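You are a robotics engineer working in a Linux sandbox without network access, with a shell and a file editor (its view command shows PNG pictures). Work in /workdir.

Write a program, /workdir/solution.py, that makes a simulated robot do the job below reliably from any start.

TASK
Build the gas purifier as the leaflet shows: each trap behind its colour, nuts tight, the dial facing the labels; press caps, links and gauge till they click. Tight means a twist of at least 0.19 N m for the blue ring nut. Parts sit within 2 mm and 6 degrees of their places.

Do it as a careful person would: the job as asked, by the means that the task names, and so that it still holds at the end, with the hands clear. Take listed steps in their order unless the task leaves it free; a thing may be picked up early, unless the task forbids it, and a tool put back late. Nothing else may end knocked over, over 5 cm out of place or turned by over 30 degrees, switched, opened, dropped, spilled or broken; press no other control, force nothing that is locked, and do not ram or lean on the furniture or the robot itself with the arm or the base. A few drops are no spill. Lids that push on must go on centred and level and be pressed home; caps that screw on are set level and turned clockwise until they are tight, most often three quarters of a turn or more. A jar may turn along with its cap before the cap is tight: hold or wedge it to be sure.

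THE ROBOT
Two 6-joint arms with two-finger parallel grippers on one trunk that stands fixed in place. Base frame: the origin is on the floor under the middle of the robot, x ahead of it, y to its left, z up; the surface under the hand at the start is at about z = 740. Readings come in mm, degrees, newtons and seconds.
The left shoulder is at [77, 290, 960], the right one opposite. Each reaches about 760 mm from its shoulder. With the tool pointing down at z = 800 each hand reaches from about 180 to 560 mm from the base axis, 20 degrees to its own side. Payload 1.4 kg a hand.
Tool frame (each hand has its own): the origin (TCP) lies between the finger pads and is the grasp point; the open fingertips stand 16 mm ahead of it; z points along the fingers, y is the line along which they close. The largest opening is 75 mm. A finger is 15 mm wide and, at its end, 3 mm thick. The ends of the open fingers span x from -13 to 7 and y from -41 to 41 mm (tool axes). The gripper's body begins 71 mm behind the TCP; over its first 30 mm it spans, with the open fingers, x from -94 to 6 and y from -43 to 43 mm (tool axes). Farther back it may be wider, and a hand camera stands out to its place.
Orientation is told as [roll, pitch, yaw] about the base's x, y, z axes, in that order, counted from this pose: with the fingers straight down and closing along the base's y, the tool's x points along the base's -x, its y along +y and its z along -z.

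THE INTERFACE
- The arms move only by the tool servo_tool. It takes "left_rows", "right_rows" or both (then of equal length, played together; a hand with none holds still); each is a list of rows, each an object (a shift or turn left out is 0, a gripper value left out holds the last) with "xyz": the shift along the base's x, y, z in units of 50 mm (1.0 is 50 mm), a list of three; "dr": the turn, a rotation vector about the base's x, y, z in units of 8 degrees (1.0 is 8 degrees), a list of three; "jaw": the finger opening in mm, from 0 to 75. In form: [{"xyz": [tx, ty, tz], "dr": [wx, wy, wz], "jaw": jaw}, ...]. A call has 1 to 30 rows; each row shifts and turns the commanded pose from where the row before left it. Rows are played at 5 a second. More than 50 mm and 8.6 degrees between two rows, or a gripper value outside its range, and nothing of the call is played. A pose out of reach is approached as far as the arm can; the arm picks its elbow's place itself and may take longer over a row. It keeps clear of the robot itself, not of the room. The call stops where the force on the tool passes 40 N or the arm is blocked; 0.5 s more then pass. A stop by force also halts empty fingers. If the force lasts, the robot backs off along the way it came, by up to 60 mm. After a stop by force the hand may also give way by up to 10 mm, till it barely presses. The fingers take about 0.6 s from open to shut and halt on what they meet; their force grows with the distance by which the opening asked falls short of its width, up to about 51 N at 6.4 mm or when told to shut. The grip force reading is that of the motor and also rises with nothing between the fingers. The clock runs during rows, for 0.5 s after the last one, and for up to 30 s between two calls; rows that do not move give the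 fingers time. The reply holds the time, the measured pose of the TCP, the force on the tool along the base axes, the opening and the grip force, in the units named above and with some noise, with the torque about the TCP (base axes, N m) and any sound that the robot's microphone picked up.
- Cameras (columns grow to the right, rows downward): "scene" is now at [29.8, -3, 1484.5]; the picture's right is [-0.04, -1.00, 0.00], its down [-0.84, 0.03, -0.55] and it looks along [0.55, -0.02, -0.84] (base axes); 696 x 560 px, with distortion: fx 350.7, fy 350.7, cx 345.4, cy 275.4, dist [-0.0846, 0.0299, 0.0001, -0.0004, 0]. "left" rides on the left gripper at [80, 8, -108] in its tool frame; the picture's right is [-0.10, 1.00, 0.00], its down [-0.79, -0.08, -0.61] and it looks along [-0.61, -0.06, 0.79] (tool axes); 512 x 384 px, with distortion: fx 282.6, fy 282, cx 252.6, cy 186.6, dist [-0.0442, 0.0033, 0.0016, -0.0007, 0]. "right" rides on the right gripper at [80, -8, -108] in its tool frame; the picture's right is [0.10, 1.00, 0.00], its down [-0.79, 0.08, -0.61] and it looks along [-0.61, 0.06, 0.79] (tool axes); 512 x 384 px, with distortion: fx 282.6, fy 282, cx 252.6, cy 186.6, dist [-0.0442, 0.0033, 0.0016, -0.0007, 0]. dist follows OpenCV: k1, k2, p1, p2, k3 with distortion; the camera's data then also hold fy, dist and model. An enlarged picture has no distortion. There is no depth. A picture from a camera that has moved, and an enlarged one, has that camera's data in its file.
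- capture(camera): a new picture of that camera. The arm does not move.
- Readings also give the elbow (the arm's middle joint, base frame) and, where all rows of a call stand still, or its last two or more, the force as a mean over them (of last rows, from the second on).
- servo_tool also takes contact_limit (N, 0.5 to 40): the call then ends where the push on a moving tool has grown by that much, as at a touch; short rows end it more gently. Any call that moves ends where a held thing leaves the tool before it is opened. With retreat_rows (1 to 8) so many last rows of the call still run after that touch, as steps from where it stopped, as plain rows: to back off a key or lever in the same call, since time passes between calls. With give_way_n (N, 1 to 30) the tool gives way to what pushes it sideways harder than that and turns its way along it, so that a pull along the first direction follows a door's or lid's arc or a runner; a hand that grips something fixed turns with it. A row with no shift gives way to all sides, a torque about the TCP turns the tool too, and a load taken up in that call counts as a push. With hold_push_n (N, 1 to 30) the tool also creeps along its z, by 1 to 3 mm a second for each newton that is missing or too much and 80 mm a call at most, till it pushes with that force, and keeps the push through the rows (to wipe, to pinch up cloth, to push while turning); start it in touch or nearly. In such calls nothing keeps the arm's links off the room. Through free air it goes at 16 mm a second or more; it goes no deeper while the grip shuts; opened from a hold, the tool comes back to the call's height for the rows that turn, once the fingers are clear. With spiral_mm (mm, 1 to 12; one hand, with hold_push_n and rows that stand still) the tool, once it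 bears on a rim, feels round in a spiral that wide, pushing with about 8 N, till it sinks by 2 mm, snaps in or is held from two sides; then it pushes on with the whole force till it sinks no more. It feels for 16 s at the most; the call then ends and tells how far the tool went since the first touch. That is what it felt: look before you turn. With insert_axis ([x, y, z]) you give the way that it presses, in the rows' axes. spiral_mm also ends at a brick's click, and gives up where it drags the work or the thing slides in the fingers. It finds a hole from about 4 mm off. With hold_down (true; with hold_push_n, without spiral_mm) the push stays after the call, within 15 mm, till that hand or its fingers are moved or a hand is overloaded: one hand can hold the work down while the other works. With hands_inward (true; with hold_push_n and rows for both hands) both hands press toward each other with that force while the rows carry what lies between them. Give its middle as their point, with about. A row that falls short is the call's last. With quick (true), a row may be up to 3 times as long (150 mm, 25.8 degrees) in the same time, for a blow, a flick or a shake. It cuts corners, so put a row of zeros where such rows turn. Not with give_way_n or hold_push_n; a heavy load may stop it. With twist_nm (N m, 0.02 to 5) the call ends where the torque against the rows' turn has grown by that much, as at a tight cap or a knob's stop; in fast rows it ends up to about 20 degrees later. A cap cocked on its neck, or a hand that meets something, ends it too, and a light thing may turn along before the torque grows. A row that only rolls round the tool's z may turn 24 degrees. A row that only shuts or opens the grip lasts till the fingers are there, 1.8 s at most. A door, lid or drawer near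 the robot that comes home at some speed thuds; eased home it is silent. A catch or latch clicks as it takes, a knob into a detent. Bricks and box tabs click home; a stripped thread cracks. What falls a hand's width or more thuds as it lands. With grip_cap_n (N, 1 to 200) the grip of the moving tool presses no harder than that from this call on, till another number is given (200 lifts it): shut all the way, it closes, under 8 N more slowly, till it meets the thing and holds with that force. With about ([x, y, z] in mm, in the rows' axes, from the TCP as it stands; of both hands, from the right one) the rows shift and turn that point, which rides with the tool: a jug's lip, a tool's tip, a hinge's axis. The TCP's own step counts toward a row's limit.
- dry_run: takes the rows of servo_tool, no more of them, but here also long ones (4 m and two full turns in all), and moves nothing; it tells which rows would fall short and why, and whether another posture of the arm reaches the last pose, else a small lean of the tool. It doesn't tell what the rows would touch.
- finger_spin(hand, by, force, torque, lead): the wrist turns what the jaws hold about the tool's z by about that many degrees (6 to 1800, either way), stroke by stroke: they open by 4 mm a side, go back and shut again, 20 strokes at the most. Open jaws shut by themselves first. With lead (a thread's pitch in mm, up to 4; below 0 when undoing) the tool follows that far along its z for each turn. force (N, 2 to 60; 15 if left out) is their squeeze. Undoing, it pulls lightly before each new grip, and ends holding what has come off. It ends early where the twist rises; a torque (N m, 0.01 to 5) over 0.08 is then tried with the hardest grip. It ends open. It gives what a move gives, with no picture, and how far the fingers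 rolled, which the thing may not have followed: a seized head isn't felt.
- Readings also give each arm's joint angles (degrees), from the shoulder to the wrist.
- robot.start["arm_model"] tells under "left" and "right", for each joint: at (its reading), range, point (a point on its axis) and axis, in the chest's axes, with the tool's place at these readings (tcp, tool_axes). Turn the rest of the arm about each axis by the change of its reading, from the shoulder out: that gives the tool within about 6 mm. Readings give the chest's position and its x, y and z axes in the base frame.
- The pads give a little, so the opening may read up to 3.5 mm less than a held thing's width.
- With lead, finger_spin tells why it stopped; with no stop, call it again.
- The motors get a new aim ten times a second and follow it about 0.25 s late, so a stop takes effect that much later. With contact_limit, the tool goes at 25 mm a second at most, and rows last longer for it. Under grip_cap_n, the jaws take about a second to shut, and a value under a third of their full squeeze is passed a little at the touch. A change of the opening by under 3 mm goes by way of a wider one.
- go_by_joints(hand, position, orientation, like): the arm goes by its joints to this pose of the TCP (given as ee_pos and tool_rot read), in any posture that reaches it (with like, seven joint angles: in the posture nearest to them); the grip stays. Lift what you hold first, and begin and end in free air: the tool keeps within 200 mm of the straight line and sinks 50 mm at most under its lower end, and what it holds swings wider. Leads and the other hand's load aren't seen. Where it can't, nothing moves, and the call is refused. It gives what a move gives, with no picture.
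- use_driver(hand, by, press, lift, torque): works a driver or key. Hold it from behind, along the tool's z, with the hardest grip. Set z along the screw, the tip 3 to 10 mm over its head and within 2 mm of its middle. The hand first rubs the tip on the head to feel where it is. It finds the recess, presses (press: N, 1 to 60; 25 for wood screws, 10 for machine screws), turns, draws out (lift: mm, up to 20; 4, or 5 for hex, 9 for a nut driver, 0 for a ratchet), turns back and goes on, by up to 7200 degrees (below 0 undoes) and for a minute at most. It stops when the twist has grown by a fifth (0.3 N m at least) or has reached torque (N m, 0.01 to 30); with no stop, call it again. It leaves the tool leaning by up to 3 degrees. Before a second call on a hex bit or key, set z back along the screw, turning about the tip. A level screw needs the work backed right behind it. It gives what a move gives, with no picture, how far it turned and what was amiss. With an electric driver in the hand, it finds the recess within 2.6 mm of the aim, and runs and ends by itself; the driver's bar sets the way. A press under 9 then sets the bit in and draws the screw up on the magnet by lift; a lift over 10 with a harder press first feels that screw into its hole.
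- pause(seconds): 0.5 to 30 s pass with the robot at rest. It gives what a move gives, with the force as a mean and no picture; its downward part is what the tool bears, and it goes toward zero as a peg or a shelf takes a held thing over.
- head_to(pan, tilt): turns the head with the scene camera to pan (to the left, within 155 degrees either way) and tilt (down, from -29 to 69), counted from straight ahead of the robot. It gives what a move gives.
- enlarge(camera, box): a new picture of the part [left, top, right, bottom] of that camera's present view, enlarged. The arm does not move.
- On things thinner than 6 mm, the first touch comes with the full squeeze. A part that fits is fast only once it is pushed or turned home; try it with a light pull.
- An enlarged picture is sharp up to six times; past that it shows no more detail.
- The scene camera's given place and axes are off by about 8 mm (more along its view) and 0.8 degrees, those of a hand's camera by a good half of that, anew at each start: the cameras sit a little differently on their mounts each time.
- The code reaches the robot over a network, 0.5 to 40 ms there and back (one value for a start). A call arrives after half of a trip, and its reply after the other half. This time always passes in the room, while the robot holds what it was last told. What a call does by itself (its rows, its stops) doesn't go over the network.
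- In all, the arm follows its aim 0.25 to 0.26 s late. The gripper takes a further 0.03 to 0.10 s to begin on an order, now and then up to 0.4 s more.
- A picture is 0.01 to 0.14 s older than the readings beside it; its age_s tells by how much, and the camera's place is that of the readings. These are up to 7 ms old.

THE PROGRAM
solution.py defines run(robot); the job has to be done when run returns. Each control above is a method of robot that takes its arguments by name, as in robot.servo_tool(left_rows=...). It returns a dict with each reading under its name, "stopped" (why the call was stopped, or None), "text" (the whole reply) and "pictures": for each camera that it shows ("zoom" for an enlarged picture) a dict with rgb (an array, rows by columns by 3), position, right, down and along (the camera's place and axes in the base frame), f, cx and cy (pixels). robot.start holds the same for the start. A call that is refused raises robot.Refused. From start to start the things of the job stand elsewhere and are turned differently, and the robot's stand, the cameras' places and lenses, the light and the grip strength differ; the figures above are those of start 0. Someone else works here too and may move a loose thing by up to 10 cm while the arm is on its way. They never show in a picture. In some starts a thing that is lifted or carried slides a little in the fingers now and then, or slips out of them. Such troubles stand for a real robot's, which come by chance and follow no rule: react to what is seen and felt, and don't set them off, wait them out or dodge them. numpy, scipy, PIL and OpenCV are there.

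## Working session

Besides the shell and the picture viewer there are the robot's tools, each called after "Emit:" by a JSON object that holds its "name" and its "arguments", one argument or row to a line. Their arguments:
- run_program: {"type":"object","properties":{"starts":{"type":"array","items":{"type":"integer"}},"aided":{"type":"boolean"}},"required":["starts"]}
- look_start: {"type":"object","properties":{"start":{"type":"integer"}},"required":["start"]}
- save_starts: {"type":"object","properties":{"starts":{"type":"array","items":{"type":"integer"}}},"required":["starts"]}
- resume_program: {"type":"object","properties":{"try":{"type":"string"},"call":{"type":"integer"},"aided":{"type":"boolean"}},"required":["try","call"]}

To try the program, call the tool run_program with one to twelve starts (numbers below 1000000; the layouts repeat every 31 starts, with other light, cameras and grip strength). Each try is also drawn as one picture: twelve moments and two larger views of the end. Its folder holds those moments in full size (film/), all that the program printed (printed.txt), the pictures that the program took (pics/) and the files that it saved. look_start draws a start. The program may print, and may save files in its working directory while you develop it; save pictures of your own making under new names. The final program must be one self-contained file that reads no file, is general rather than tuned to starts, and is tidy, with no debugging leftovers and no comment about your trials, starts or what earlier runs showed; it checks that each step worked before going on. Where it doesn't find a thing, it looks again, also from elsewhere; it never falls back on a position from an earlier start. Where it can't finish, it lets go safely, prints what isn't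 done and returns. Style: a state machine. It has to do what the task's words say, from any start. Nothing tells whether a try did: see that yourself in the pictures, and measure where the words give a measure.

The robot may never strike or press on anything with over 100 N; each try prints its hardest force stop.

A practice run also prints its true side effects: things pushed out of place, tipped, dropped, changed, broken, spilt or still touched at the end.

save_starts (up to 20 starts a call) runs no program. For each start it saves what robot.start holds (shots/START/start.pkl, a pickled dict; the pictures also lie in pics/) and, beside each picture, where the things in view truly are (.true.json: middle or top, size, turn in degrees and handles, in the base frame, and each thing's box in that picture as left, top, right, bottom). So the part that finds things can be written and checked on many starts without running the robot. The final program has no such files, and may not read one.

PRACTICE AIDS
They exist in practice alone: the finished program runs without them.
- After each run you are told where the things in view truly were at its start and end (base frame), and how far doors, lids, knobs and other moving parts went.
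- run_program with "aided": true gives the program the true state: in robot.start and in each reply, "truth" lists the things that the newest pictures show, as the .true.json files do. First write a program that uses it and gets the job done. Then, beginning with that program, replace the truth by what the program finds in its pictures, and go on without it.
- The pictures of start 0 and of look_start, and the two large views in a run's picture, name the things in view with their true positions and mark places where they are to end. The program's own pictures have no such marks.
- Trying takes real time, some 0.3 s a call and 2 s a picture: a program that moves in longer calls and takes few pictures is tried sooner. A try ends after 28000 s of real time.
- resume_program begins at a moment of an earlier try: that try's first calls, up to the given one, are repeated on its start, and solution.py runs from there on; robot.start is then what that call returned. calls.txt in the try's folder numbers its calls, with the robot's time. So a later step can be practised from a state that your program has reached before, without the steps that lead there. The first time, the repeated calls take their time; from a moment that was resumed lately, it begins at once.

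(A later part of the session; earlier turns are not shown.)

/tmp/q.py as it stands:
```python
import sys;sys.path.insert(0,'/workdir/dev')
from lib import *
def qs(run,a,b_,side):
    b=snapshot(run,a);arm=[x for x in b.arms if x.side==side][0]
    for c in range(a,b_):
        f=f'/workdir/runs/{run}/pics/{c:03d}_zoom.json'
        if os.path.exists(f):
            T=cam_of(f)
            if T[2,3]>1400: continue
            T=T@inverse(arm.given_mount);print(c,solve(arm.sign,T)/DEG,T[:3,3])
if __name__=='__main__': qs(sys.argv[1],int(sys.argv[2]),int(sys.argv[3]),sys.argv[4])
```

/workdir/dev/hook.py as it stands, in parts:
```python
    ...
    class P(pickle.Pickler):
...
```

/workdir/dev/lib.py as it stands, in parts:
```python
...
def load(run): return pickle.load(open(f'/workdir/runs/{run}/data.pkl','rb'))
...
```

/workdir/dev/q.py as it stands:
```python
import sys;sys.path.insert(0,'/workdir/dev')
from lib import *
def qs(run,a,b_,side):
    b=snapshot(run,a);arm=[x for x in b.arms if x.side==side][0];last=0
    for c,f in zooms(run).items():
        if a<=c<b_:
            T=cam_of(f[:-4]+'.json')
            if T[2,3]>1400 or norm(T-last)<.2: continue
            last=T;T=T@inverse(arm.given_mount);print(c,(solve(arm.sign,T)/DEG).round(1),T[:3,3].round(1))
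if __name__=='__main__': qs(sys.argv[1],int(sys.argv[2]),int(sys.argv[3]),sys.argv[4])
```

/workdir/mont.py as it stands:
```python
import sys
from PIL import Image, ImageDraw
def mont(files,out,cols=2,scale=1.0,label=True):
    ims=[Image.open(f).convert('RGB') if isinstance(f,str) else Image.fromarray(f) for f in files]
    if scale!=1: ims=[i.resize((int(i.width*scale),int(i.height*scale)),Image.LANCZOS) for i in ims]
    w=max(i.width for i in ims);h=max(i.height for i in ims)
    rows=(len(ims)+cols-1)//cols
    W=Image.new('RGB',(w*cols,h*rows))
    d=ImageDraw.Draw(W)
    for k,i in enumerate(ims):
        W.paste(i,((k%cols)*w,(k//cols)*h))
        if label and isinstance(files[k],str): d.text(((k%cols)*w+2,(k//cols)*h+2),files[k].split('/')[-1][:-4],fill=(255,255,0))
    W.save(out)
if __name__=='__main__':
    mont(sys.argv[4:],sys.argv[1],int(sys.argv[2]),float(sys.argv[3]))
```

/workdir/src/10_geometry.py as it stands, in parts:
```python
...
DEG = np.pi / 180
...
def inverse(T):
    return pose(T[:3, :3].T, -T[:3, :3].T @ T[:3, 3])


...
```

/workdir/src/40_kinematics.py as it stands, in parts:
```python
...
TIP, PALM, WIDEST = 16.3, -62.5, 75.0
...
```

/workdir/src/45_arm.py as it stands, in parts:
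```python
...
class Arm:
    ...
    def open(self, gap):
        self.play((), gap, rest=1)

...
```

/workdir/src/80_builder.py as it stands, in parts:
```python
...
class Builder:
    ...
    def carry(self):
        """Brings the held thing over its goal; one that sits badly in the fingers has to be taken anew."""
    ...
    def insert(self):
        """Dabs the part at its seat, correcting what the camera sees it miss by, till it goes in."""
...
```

```bash
cd /workdir; W=135 ./R 039_start116 70 360 1 | head -60
```

```text
SET_DOWN c73
 miss [-2.3 -0.6 4.7][-0.3 0.1 0.2] #17 0.72/100 F [-0.1 0.2 0] 
MOVE seal right cost7.7 g9 [444 181 757] p38>38 seat [577 -132 768] 
 #21 approach 0.77/126 [-0.6 -0.3 0.4][0.3 -0 -0]
SETBACK GRASP the fingers missed the seal gap10.4
 plate 0.77 -seal(0.02) +seal[433 186 759]/19(0.65) #22
MOVE seal left cost7.3 g4 [444 257 757] p0>0 table [360 160 739] 
 reconsider [443.5 256.7 756.7]/0(0.75) [443.2 256.7 756.8]/0(0.75) #24
 #25 approach 0.69/133 [-0.3 0 0.4][0.1 0 -0]
 gap 34.30
 see_load #26 0.61/110 [-0.9 -0.4 -1.2][-4.4 -0.1 -0.1] true[1.8 -0.8 -0.2]5
SET_DOWN c128
 miss [-1.1 -0.3 6.4][0.4 0 -0] #27 0.61/109 F [0.1 -0.4 0.7] true[-0.8 0.7 0.9]1
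MOVE seal right cost5.5 g7 [361 160 742] p24>24 seat [577 -132 768] 
 reconsider [360.7 159.7 741.7]/0(0.77) [360.6 159.8 741.8]/0(0.76) #31
 #32 approach 0.76/133 [-0.3 -0.1 0.5][0.2 -0.1 -0]
 ! STOP stopped in row 2 (right hand): the held thing left the tool; the commanded pose is now the measured one
SETBACK GRASP stopped in row 2 (right hand): the held thing left the tool; the commanded gap19.6
MOVE seal right cost6.1 g7 [361 162 742] p24>24 seat [577 -132 768] 
 reconsider [360.8 162.2 741.7]/0(0.78) [360.8 162.3 741.7]/0(0.78) #35
 #36 approach 0.76/133 [-0.4 0.1 0.5][0.2 -0.1 -0]
 gap 34.70
 see_load #37 0.70/100 [0.1 0.1 0.1][-0 -0.5 -0] true[-1.3 3.4 0.7]1
INSERT c183
 miss [-0.3 -0.1 13.6][0 -0.1 -0.2] #38 0.68/100 F [-0.2 -0.1 0.3] true[0.3 0.1 -0.1]0
 #41 check 0.70/61 [-0 0.2 0.1][-0.1 -0.6 -0]
MOVE seal right cost8.1 g9 [433 186 759] p39>38 seat [577 -48 768] 
 reconsider [433.1 186.3 759.2]/19(0.64) [433.2 186.4 759.1]/23(0.64) #44
 #45 approach 0.76/124 [1.1 1.3 -1.8][0.6 -0.5 0.3]
SETBACK GRASP the fingers missed the seal gap0.0
MOVE seal left cost8.3 g5 [443 333 757] p8>8 table [360 160 739] 
 reconsider [443.3 332.7 756.7]/0(0.73) [443.2 332.8 756.7]/0(0.75) #48
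 #49 approach 0.73/133 [-0.3 -0.1 0.7][0.1 -0.1 -0]
 gap 34.60
 see_load #50 0.66/112 [-1.8 0.5 -0.4][2 -0.5 -0] true[-0.2 2 0.4]2
SET_DOWN c244
 miss [-2.5 0.5 6.2][0.3 0.2 -0.2] #51 0.70/108 F [-0.3 0.4 -0.2] true[-1.3 -0.2 0.1]1
MOVE seal right cost6.5 g8 [360 160 742] p31>31 seat [577 -48 768] 
 reconsider [359.9 160.1 741.7]/0(0.78) [359.8 160.2 741.9]/0(0.77) #55
 #56 approach 0.77/132 [-0.3 0.2 0.4][0.3 -0.2 -0]
 gap 33.60
 see_load #57 0.65/93 [-1.7 0.1 0.4][-0.1 -0.6 -0] true[-1.4 4.2 0.2]0
INSERT c278
 miss [-2 -0.3 14.9][-0.2 0.3 0.2] #58 0.67/89 F [0.3 -0.1 1.3] true[1 0.3 -0.4]1
 #63 check 0.73/59 [-0.1 0.1 -0.2][0.3 -0.9 -0]
MOVE seal left cost7.2 g8 [434 188 757] p29>31 seat [577 36 768] 
 reconsider [434.3 187.7 757.3]/23(0.64) [433.6 187 758.4]/23(0.64) #66
 #67 approach 0.76/129 [0.6 0.9 -1.4][0.3 -0.1 0.1]
SETBACK GRASP the fingers missed the seal gap0.0
 plate 0.76 -seal(0.04) +seal[444 184 757]/0(0.73) #68
MOVE seal left cost7.2 g8 [444 184 757] p31>31 seat [577 36 768] 
 reconsider [443.9 183.8 756.7]/0(0.73) [443.8 183.7 756.7]/0(0.74) #70
 #71 approach 0.79/132 [-0.4 -0 0.8][-0.2 -0.3 0]
 ! STOP stopped in row 2 (left hand): the held thing left the tool; the commanded pose is now the measured one
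SETBACK GRASP stopped in row 2 (left hand): the held thing left the tool; the commanded p gap0.0
 plate 0.77 -seal(0.07) +seal[449 203 754]/14(0.74) #72
MOVE seal left cost8.5 g9 [449 203 754] p29>38 seat [577 36 768] 
 reconsider [449.5 202.7 754.2]/14(0.74) [449.5 202.8 754.1]/14(0.71) #74
 #75 approach 0.79/121 [0.2 0.2 -0][0.2 -0.6 0.1]
 gap 34.70
```

```bash
cd /workdir && W=135 ./R 039_start96 290 520 9 | head -50
```

```text
 #62 check 0.74/257 [0 -0.5 0.6][-0.1 -0.6 -0]
MOVE orange trap left cost0.0 g9 [535 315 793] p0>0 seat [415 78 773] 
 #65 approach 0.72/242 [1.1 -0.3 -0.5][-0.3 -0.3 0]
 gap 28.80
 see_load #66 0.42/197 [0.8 -0.3 3.8][-0.2 7.8 0.2] true[2.6 -0.1 -16.8]1
INSERT c316
 miss [-6.6 4.3 17.7][0.4 0.8 -0.1] #67 0.37/200 F [0 0.4 7.6] true[1.5 -1.4 -15.7]7
 miss [0.1 -3.3 22.7][0.2 0.6 -0.2] #68 0.30/199 F [0.5 -0.3 14.5] true[1 -1.1 -15.7]8
 miss [0.9 -3 20.8][0.1 0.1 -0] #69 0.30/198 F [0.6 -0.5 14] true[-0.5 -0.5 -13.8]9
 miss [2 -2 17.3][-0.7 0.1 -0.1] #70 0.32/200 F [-0.7 0.4 15.2] true[-1.6 -0.1 -10.3]10
 miss [-2.1 -1.4 14.5][-0.2 0.7 -0.2] #71 0.37/203 F [-0.4 -0.1 13.3] true[-2.9 0.8 -8.5]9
 miss [-0.1 3.1 13.2][0.4 0.5 -0] #72 0.38/204 F [0 0.2 12.4] true[-3.8 1.7 -7.2]9
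 miss [-3.5 2.9 9.5][0.4 1.4 -0.1] #73 0.41/205 F [0.6 -0.3 9.2] true[-3.1 0.9 -7.5]9
 miss [2.6 0.3 13.3][0.8 0.9 0.1] #74 0.36/202 F [-0.1 1.2 10.8] true[-4.7 1.8 -6.3]10
 miss [0.9 -1.1 12.1][0.6 0.6 -0.1] #75 0.38/203 F [-0.2 0.9 11.3] true[-4.8 3 -5.1]11
SETBACK INSERT the orange trap does not go in gap28.8
MOVE orange trap left cost1.8 g9 [414 78 831] p0>0 seat [415 78 773] 
 see_load #89 0.41/204 [2.3 0.1 2.8][0.1 -3.2 -0.3] true[-4.9 3.2 -5.3]14
INSERT c394
 miss [-3.6 0.5 9.2][0.3 0.6 0.1] #90 0.39/207 F [0.9 0.2 -0.3] true[-5.2 2.3 -4.2]11
 miss [0.6 0.2 10.3][-0 0.2 0.3] #91 0.37/205 F [0.5 0.2 8.3] true[-5.1 2.3 -4.3]11
 miss [-2.3 1.8 7.5][-0 0.1 0.2] #92 0.37/204 F [0.7 0.1 8.3] true[-4.2 1.7 -5.5]10
 miss [2.2 -1.2 10.3][-0.8 -1.1 0.2] #93 0.39/204 F [-1.2 1.2 9.5] true[-4.8 2.1 -3.3]11
 miss [-3 1.8 7.4][0.3 0.2 0.3] #94 0.44/207 F [1.1 0 6.4] true[-3.6 1.9 -5.4]9
 miss [-0.5 -0.9 10.9][-0.2 0.3 -0] #95 0.41/206 F [0.5 -0.3 8.9] true[-4.2 1.2 -4.9]9
 miss [-0.2 -1.3 10.2][-0.3 -0.3 0.2] #96 0.42/206 F [2.1 -0.1 8.1] true[-4 1.5 -4.2]9
 miss [-1.8 1.7 5.4][0.5 1 0.3] #97 0.42/206 F [-0.5 -0.5 6.2] true[-4.5 1.2 -3.3]7
 miss [-0.6 0.9 4.4][0.4 0.7 0.2] #98 0.41/207 F [1.2 -0.9 6.2] true[-4.3 2 -2.4]8
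SETBACK INSERT the orange trap does not go in gap28.8
MOVE orange trap left cost1.7 g9 [414 80 823] p0>0 table [380 240 740] 
 see_load #112 0.63/205 [8 0.4 4.9][0.7 -7.1 -4] true[0 -1.5 2.1]7
SET_DOWN c472
 miss [1.2 -1 4.4][-0.7 -0.6 4] #113 0.75/222 F [0.4 0.1 -0.5] true[-2 -0.9 0.6]1
 miss [-2.2 0.4 -0.7][-0.2 0.3 4] #114 0.76/222 F [0.8 -0.3 2] true[-2.4 -0.9 0.7]1
MOVE orange trap left cost0.2 g10 [376 240 785] p8>8 seat [415 78 773] 
 reconsider [376.4 240.4 785]/0(0.61) [376.6 240.4 785.2]/0(0.68) #117
 #118 approach 0.78/268 [0.6 0.1 -0.7][-0.2 -0.4 0]
 gap 28.70
 see_load #119 0.63/207 [0.2 0 -0.2][-1.4 -0.4 0.1] true[-1.3 1.3 -0.3]2
INSERT c506
 miss [-2 0.3 7.7][0 0.2 0.3] #120 0.65/206 F [0 -0.4 0.1] true[-1.6 0.2 0.3]1
 miss [0.7 -0.9 0.3][-0.2 0 0.3] #121 0.65/207 F [0.1 -0.2 -0.3] true[-1.2 0.2 0.7]1
 #123 check 0.71/256 [0.3 -0.3 0.1][-0.6 -0.6 -0]
```

```bash
cd /workdir && ./V 039_start96 3 400 66 89 119; sed -n '/^class View/,$p' src/30_view.py | grep -v '^$'
```

```text
class View:
    """An undistorted picture with the pose of its camera (x right, y down, z along the view)."""
    def __init__(self, picture):
        self.rgb = np.ascontiguousarray(picture["rgb"], np.uint8)
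        axes = np.c_[picture["right"], picture["down"], picture["along"]]
        self.given = pose(Rotation.from_matrix(axes).as_matrix(), picture["position"])
        self.pose = self.given
        self.f, self.centre = picture["f"], np.array([picture["cx"], picture["cy"]])
        self.size = np.array(self.rgb.shape[1::-1])
        self.screens, self.free = [], None
    @property
    def eye(self):
        return self.pose[:3, 3]
    @property
    def lens(self):
        return np.array([[self.f, 0, self.centre[0]], [0, self.f, self.centre[1]], [0, 0, 1]])
    @cached_property
    def tensor(self):
        """Products of the colour gradients, from which the contrast across any direction follows."""
        tensor = np.zeros(self.rgb.shape, np.float32)
        for channel in cv2.split(self.rgb):
            image = cv2.GaussianBlur(channel.astype(np.float32), (0, 0), 0.8)
            gx, gy = cv2.Scharr(image, -1, 1, 0, scale=1 / 32), cv2.Scharr(image, -1, 0, 1, scale=1 / 32)
            for i, (a, b) in enumerate(((gx, gx), (gx, gy), (gy, gy))):
                tensor[..., i] += a * b
        return tensor
    @cached_property
    def grain(self):
        return float(np.sqrt(np.percentile(self.tensor[::4, ::4, 0] + self.tensor[::4, ::4, 2], 40)))
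    @cached_property
    def field(self):
        """The direction of the edges, as the cosine and sine of twice its angle, at half the picture's size."""
        xx, xy, yy = cv2.split(self.tensor)
        scale = xx + yy + (1.5 + 2.5 * self.grain) ** 2
        field = cv2.resize(cv2.merge([(xx - yy) / scale, 2 * xy / scale]), None, fx=0.5, fy=0.5,
                           interpolation=cv2.INTER_AREA)
        return cv2.GaussianBlur(field, (0, 0), 0.9)
    @cached_property
    def colours(self):
        """Where each colour is, with the green table top as the measure of the light."""
        rgb = cv2.GaussianBlur(self.rgb, (0, 0), 1).astype(np.float32)
        sample = rgb[::6, ::6].copy()
        green = cv2.inRange(cv2.cvtColor(sample, cv2.COLOR_RGB2HSV), (105.0, 0.12, 30.0), (178.0, 0.4, 250.0)) > 0
        rgb *= (0.79, 1, 0.89) / np.median(sample[green], 0) if green.mean() > 0.03 else 1 / sample.mean()
        hue, depth, light = cv2.split(cv2.cvtColor(rgb, cv2.COLOR_RGB2HSV, rgb))
        depth *= light > 0.22
        greenish = depth * ((hue > 95) & (hue < 192))
        return {"table": (greenish > 0.09) & (depth < 0.33) & (light > 0.45), "clear": greenish < 0.17,
                "light": (depth < 0.14) & (light > 0.9) & (greenish < 0.1), "pale": (depth < 0.2) & (light > 0.6),
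                "black": (depth < 0.15) & (light < 0.88) & (greenish < 0.06) | (depth < 0.3) & (light < 0.42),
                "red": (hue < 13) & (depth > 0.48) & (light > 0.5), "green": (greenish > 0.29) & (light < 1.2),
                "orange": (hue > 12) & (hue < 42) & (depth > 0.28) & (light > 0.4),
                "copper": (hue > 7) & (hue < 62) & (depth > 0.3), "blue": (hue > 205) & (hue < 235) & (depth > 0.45)}
    def project(self, points):
        local = carry(inverse(self.pose), points)
        return self.centre + self.f * local[..., :2] / np.maximum(local[..., 2:], 1e-3)
    def shows(self, points, border=3):
        """Which points lie in the picture, and in its free part if it has one."""
        pixels = self.project(points)
        inside = ((pixels > border) & (pixels < self.size - 1 - border)).all(-1)
        if self.free is not None:
            cols, rows = pixels[inside].round().astype(int).T
            inside[inside] = self.free[rows, cols] > 0
        return inside
    @property
    def whole(self):
        whole = copy(self)
        whole.free = None
        return whole
    def only(self, free):
        """The same view, cut down to a mask."""
        field, colours, part = self.field, self.colours, copy(self)
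        part.free, part.colours = free, colours
        part.field = field * (cv2.resize(free, field.shape[1::-1]) > 0)[..., None]
        return part
    def rays(self, pixels):
        flat = (np.asarray(pixels, float) - self.centre) / self.f
        return unit(np.concatenate([flat, np.ones_like(flat[..., :1])], -1) @ self.pose[:3, :3].T)
    def on_level(self, pixels, z):
        rays = self.rays(pixels)
        return self.eye + rays * (z - self.eye[2]) / rays[..., 2:]
    def normals(self, points, tangents):
        pixels = self.project(points)
        along = unit(self.project(points + 0.05 * tangents) - pixels)
        return pixels, np.c_[-along[:, 1], along[:, 0]]
    def edges_near(self, pixels, normals, reach, keep=5):
        """Offsets and strengths (0 to 1) of the edges that cross each normal within reach pixels."""
        steps = np.arange(-reach - 1, reach + 2)
        spots = (pixels[:, None] + steps[None, :, None] * normals[:, None]).astype(np.float32)
        xx, xy, yy = np.moveaxis(cv2.remap(self.tensor, spots, None, cv2.INTER_LINEAR), 2, 0)
        nx, ny = normals[:, :1], normals[:, 1:]
        across = nx * nx * xx + 2 * nx * ny * xy + ny * ny * yy
        contrast = np.sqrt(np.maximum(across, 0))
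        before, here, after = contrast[:, :-2], contrast[:, 1:-1], contrast[:, 2:]
        facing = np.clip(1 - 5 * (1 - across / (xx + yy + 1e-6)), 0, 1)[:, 1:-1]
        strength = ((here > before) & (here >= after)) * facing * here ** 2 / (here ** 2 + (1 + 2 * self.grain) ** 2)
        offset = steps[1:-1] + 0.5 * (after - before) / np.maximum(2 * here - before - after, 1e-6) * (strength > 0)
        best = np.argsort(-strength * (1 - 0.5 * np.abs(offset) / (reach + 1)), 1)[:, :keep]
        return np.take_along_axis(offset, best, 1), np.take_along_axis(strength, best, 1)
    def best_shifts(self, pixels, normals, reach, count=1):
        """Picture shifts within reach pixels at which the given edges meet most edges of the picture."""
        cells = np.clip((pixels + 0.5) // 2, 0, np.array(self.field.shape[1::-1]) - 1).astype(int)
        (left, top), (width, height), pad = cells.min(0), np.ptp(cells, axis=0) + 1, int(reach / 2) + 1
        stencil = np.zeros((height, width, 2), np.float32)
        np.add.at(stencil, (cells[:, 1] - top, cells[:, 0] - left), doubled(normals))
        field = cv2.copyMakeBorder(self.field, pad, pad, pad, pad, cv2.BORDER_CONSTANT)
        score = cv2.matchTemplate(field[top:top + height + 2 * pad, left:left + width + 2 * pad], stencil, cv2.TM_CCORR)
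        rows, cols = np.nonzero(score == cv2.dilate(score, np.ones((5, 5))))
        order = np.argsort(-score[rows, cols])[:count]
        return (np.c_[cols[order], rows[order]] - pad) * 2.0
    def shifted(self, points, shifts):
        """Where points lie in the picture under each of many small shifts in space."""
        pixels = self.project(points).astype(np.float32)
        rates = self.project(points + np.eye(3)[:, None]).astype(np.float32) - pixels
        return pixels + np.tensordot(shifts.astype(np.float32), rates, 1)
    def votes(self, points, tangents, shifts):
        """How well edges agree with the picture under each shift."""
        field = cv2.remap(self.field, (self.shifted(points, shifts) - 0.5) / 2, None, cv2.INTER_LINEAR)
        return field.reshape(len(shifts), -1) @ doubled(self.normals(points, tangents)[1]).ravel()
    def tinted(self, colour, points, shifts):
        """The share of the points that meet a colour under each shift."""
        return cv2.remap(self.colours[colour].view(np.uint8), self.shifted(points, shifts), None, cv2.INTER_NEAREST).mean(1)
def doubled(normals):
    nx, ny = normals.T
    return np.c_[nx * nx - ny * ny, 2 * nx * ny].astype(np.float32) / len(normals)
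def visible_edges(view, bodies, screens=()):
    """Edge points and tangents of (shape, pose) bodies that neither they nor the screens hide."""
    points, tangents = [np.zeros((0, 3))], [np.zeros((0, 3))]
    for shape, T in bodies:
        P, D = shape.outline(carry(inverse(T), view.eye))
        P = carry(T, P)
        seen = view.shows(P)
        points.append(P[seen])
        tangents.append(D[seen] @ T[:3, :3].T)
    points, tangents = np.vstack(points), np.vstack(tangents)
    for group, grown in ((bodies, -0.15), (screens, 0.3), (view.screens, 1.5)):
        for shape, T in group:
            back = inverse(T)
            seen = ~shape.hides(carry(back, points), carry(back, view.eye), grown)
            points, tangents = points[seen], tangents[seen]
    return points, tangents
def belief(mm, degrees, axes=np.eye(3)):
    """Information matrix of a pose that is known to so many mm and degrees along the given axes."""
    spread = np.r_[np.broadcast_to(mm, 3), np.broadcast_to(degrees, 3) * DEG]
    frame = np.kron(np.eye(2), axes)
    return frame @ np.diag(spread ** -2.0) @ frame.T
class Fit:
    """A rigid motion that lays model edges on picture edges, with the share of edges that it meets."""
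    def __init__(self, motion, score, count, information):
        self.motion, self.score, self.count, self.information = motion, score, count, information
def align(sightings, pivot, prior, start=np.eye(4), widths=(6, 3, 1.5, 0.8)):
    """Moves edges (view, points, tangents) rigidly onto the pictures' edges, from coarse to fine."""
    motion, information, met = start, prior, np.zeros(0)
    sightings = [s for s in sightings if len(s[1])]
    if not sightings:
        return Fit(motion, 0.0, 0, prior)
    for width in widths:
        found = []
        for view, points, tangents in sightings:
            pixels, normals = view.normals(carry(motion, points), tangents @ motion[:3, :3].T)
            found.append((pixels, normals, *view.edges_near(pixels, normals, int(2.5 * width + 1.5))))
        for _ in range(4):
            centre = carry(motion, pivot)
            information = prior.copy()
            pull = -prior @ screw_of(motion, pivot)
            met = []
            for (view, points, _), (pixels, normals, offset, strength) in zip(sightings, found):
                moved = carry(motion, points)
                miss = offset - np.sum((view.project(moved) - pixels) * normals, 1)[:, None]
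                likely = strength * np.exp(-0.5 * (miss / width) ** 2)
                total = likely.sum(1)
                error = np.sum(likely * miss, 1) / (total + 1e-9)
                weight = total / (total + 0.25) / (1.5 * width) ** 2
                J = pixel_rates(view, moved, normals, centre)
                information += (J * weight[:, None]).T @ J
                pull += J.T @ (weight * error)
                met.append((strength * np.exp(-0.5 * (miss / max(width, 1.2)) ** 2)).max(1))
            motion = screw(np.linalg.solve(information, pull), centre) @ motion
    met = np.concatenate(met)
    return Fit(motion, float(met.mean()), len(met), information)
def pixel_rates(view, points, directions, pivot):
    """How fast points move along picture directions under a small shift and turn about the pivot."""
    local = carry(inverse(view.pose), points)
    flat = local[:, :2] / local[:, 2:]
    slope = (np.c_[directions, -np.sum(directions * flat, 1)] * view.f / local[:, 2:]) @ view.pose[:3, :3].T
    return np.c_[slope, np.cross(points - pivot, slope)]
def seek(sightings, pivot, prior, count=3):
    """Like align, but tries every likely place that the prior allows in the first picture."""
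    sightings = [s for s in sightings if len(s[1]) > 5]
    if not sightings:
        return Fit(np.eye(4), 0.0, 0, prior)
    view, points, tangents = sightings[0]
    spread = np.linalg.inv(prior)
    middle = pixel_rates(view, np.tile(points.mean(0), (2, 1)), np.eye(2), pivot)
    wander = middle @ spread @ middle.T
    gain = spread @ middle.T @ np.linalg.inv(wander + np.eye(2))
    reach = min(2.8 * np.sqrt(np.linalg.eigvalsh(wander)[-1]), 170)
    root = np.linalg.cholesky(spread - gain @ middle @ spread + 1e-12 * np.eye(6))
    rates = pixel_rates(view, points, view.normals(points, tangents)[1], pivot)
    _, sizes, ways = np.linalg.svd(rates @ root / np.sqrt(len(points)), full_matrices=False)
    fits = []
    for k in (0,) if sizes[0] < 3 else (0, -1.3, 1.3) if sizes[0] < 8 else (0, -0.9, 0.9, -1.8, 1.8):
        step = k * root @ ways[0]
        start = screw(step, pivot)
        shifts = np.zeros((1, 2)) if reach < 7 else view.best_shifts(
            *view.normals(carry(start, points), tangents @ start[:3, :3].T), reach, count)
        fits += [align(sightings, pivot, prior, screw(step + gain @ s, pivot), (4, 2, 1.2)) for s in shifts]
    def merit(fit):
        step = screw_of(fit.motion, pivot)
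        return fit.score - 0.003 * step @ prior @ step
    return align(sightings, pivot, prior, max(fits, key=merit).motion, (1.2, 0.8))
```

View /tmp/a.jpg

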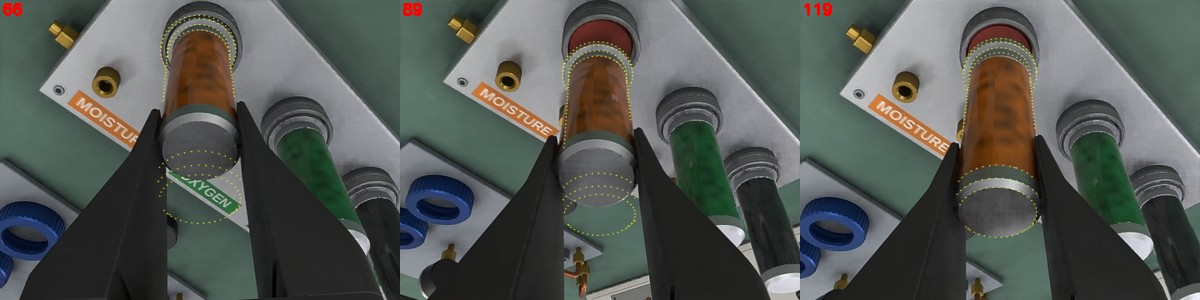

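```bash
cd /workdir && cat > /tmp/t2.py <<'E'
import sys;sys.path.insert(0,'/workdir/dev')
from lib import *
for r in sorted(glob.glob('/workdir/runs/039_*')):
    out=[]
    for f in sorted(glob.glob(r+'/d/*')):
        d=pickle.load(open(f,'rb'))
        if d['kind']=='seal' and d['who']=='see_load':
            G=inverse(d['T'])@d['tool'];P=carry(G,[(x,y,TIP) for x in(7,-4) for y in(-18,18)])[:,2].reshape(2,2).min(0)
            out.append(f'{P.mean():.1f}/p{np.arccos(-G[2,2])/DEG:.0f}')
    print(r[-3:],*out)
E
python3 /tmp/t2.py; grep -c "missed the seal\|left the tool" runs/039_*/log.txt | tr '\n' ' ' | sed 's/runs.039_start//g;s/.log.txt//g'; W=135 ./R 039_start108 250 300 1 | head; W=135 ./R 039_start119 600 660 1 | head -14;./L 039_start117 | grep -B7 -A4 "straight way" | cut -c1-140; ./L 039_start113 | grep -B8 -A4 "sits badly" | cut -c1-140 | grep -v "^[A-Z]* c"
```

```text
103 1.5/p3 1.1/p2 1.1/p24
108 1.2/p23 2.2/p15 1.0/p3
109 1.7/p4 2.3/p24 0.0/p23 1.3/p16
111 0.4/p6 1.7/p24 0.8/p30 2.2/p23
113 2.5/p31 2.7/p24 0.3/p24 0.2/p24 0.4/p30
116 1.5/p4 0.4/p24 2.4/p8 2.8/p30 1.4/p34
117 2.1/p36 1.0/p30 0.4/p16
119 0.3/p37 1.6/p30 1.0/p24
t93 2.0/p1 2.0/p16 1.1/p30 1.5/p24
t95 0.6/p23 1.0/p2 0.9/p3
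t96 0.4/p24 1.8/p0 0.0/p0
t99 1.1/p8 1.7/p8 1.5/p23
103:0 108:0 109:0 111:2 113:4 116:7 117:2 119:0 93:0 95:0 96:2 99:0 MOVE orange trap left cost8.6 g1 [359 155 759] p17>20 table [420 215 766] 
 reconsider [359.4 155 758.5]/95(0.32) [359.8 153.4 756.6]/92(0.34) #61
 #62 approach 0.52/238 [0.7 0.9 -2.7][-0.1 0 0.2]
SETBACK GRASP the fingers missed the orange trap gap32.6
MOVE orange trap right cost8.4 g4 [358 153 757] p35>58 table [260 -0 740] 
 reconsider [357.7 152.7 756.9]/92(0.27) [358 153.4 756.7]/92(0.35) #65
 #66 approach 0.67/256 [-0.1 1.5 -1.1][-0.5 0 0.1]
 gap 28.90
 see_load #67 0.72/204 [1.1 0.3 -1.1][1 -0.4 0.2] true[1.5 0.2 -1.5]2
SET_DOWN c294
INSERT c600
 miss [-4.4 1.3 82.6][-0.4 0.7 0.4] #130 0.69/197 F [-0.5 0.2 0.5] true[0.2 0.5 0.4]1
 #133 check 0.56/186 [-0.1 0.1 0][-0 0.2 -0]
MOVE nut right cost8.0 g17 [584 -42 781] p54>54 seat [584 -42 769] stroke20
TIGHTEN c623
SETBACK TIGHTEN the fingers missed the nut gap32.7
SET_DOWN c1672 t1840
 miss [-0. 0.8 2.3][1. -1.9 0.9] #197 0.50/132 fix0.80/219 F [-2. -2.8 0.6] 
 miss [1.1 -2.3 4.8][0.8 -3.9 0.1] #198 0.54/126 fix0.80/223 F [-0.1 0.1 0.4] 
 miss [-0.3 -1.6 1.3][0.8 -3.9 0.6] #199 0.47/124 fix0.81/219 F [-0.3 -2.4 0.8] 
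 miss [-1.5 1. 1.][0.6 -3.6 0.5] #200 0.50/119 fix0.81/219 F [-0.6 0.4 1.] 
 miss [0.4 -0.4 0.2][-0.4 -2.9 0.5] #201 0.52/119 fix0.81/220 F [0.2 -0.4 0.6] 
 miss [0.9 -0.2 2.3][-0.9 -0.7 0.3] #202 0.54/124 fix0.79/220 F [-0.2 0.2 0.5] 
SETBACK SET_DOWN the straight way is out of reach gap28.7
RECOVER c1691 t1856
LOOK c1693 t1860
 plate 0.61 +link[419. 236. 761.]/2(0.44) #203
CHOOSE c1702 t1865
MOVE seal left cost5.6 g7 [412. 331. 757.] p24>24 seat [552. 24. 768.] 
 #39 absorb 0.57/1261 [-0.7 -0.4 0.1][0.1 -0.1 -0.1]
 #40 approach 0.78/133 [-0.3 0.1 0.9][-0. -0.2 0.]
 gap 34.30
 see_load #41 0.68/95 [-0.4 0.8 -1.4][5. -0.5 -0.4] true[-1.9 0.9 -0.7]5
SETBACK CARRY the seal sits badly in the fingers gap34.3
 plate 0.79 #42
```

```bash
cd /workdir && ./L 039_start119 | grep -A16 "^TIGHTEN c623" | cut -c1-140; python3 dev/q.py 039_start119 623 640 right; ./V 039_start119 3 430 135 136 137; sed -n 623,634p runs/039_start119/calls.txt | tr '\n' ';'
```

```text
TIGHTEN c623 t640
 #135 absorb 0.40/1465 [-1.1 2.4 -1.2][-0.2 0.1 0.]
 #136 absorb 0.41/1708 [0.2 0.6 -0.1][-0. -0. 0.1]
SETBACK TIGHTEN the fingers missed the nut gap32.7
RECOVER c907 t965
LOOK c910 t970
 plate 0.64 [-6. -1.3 -0.][-0. -0. -2.8] #137
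CHOOSE c919 t974
MOVE nut right cost9.2 g17 [574. -44. 778.] p54>54 seat [574. -44. 769.] stroke15
TIGHTEN c919 t974
 #138 absorb 0.39/1553 [-0. -0.2 0.1][0. 0. -0.1]
 #139 absorb 0.39/1659 [0. -0. 0.2][-0. 0.2 0.]
 turned 845.00 true[0.4 0.3 -1.5]0
LOOK c943 t1006
 plate 0.64 #140
CHOOSE c952 t1011
MOVE nut left cost3.8 g14 [447. -177. 758.] p38>38 seat [579. 123. 772.] 
627 [28.1 36.2 -1.5 -2.3 -8.2  3. ] [590.3 -41.  918.2]
629 [ 28.5  45.1   4.  -16.6  -8.4   2.8] [589.4 -38.  834.4]
623 640.7 s enlarge;624 642.0 s servo_tool;625 642.8 s go_by_joints;626 647.1 s servo_tool;627 647.2 s enlarge;628 650.0 s servo_tool;629 650.0 s enlarge;630 651.6 s servo_tool;631 652.5 s servo_tool;632 654.1 s servo_tool;633 655.1 s servo_tool;634 656.0 s servo_tool;
```

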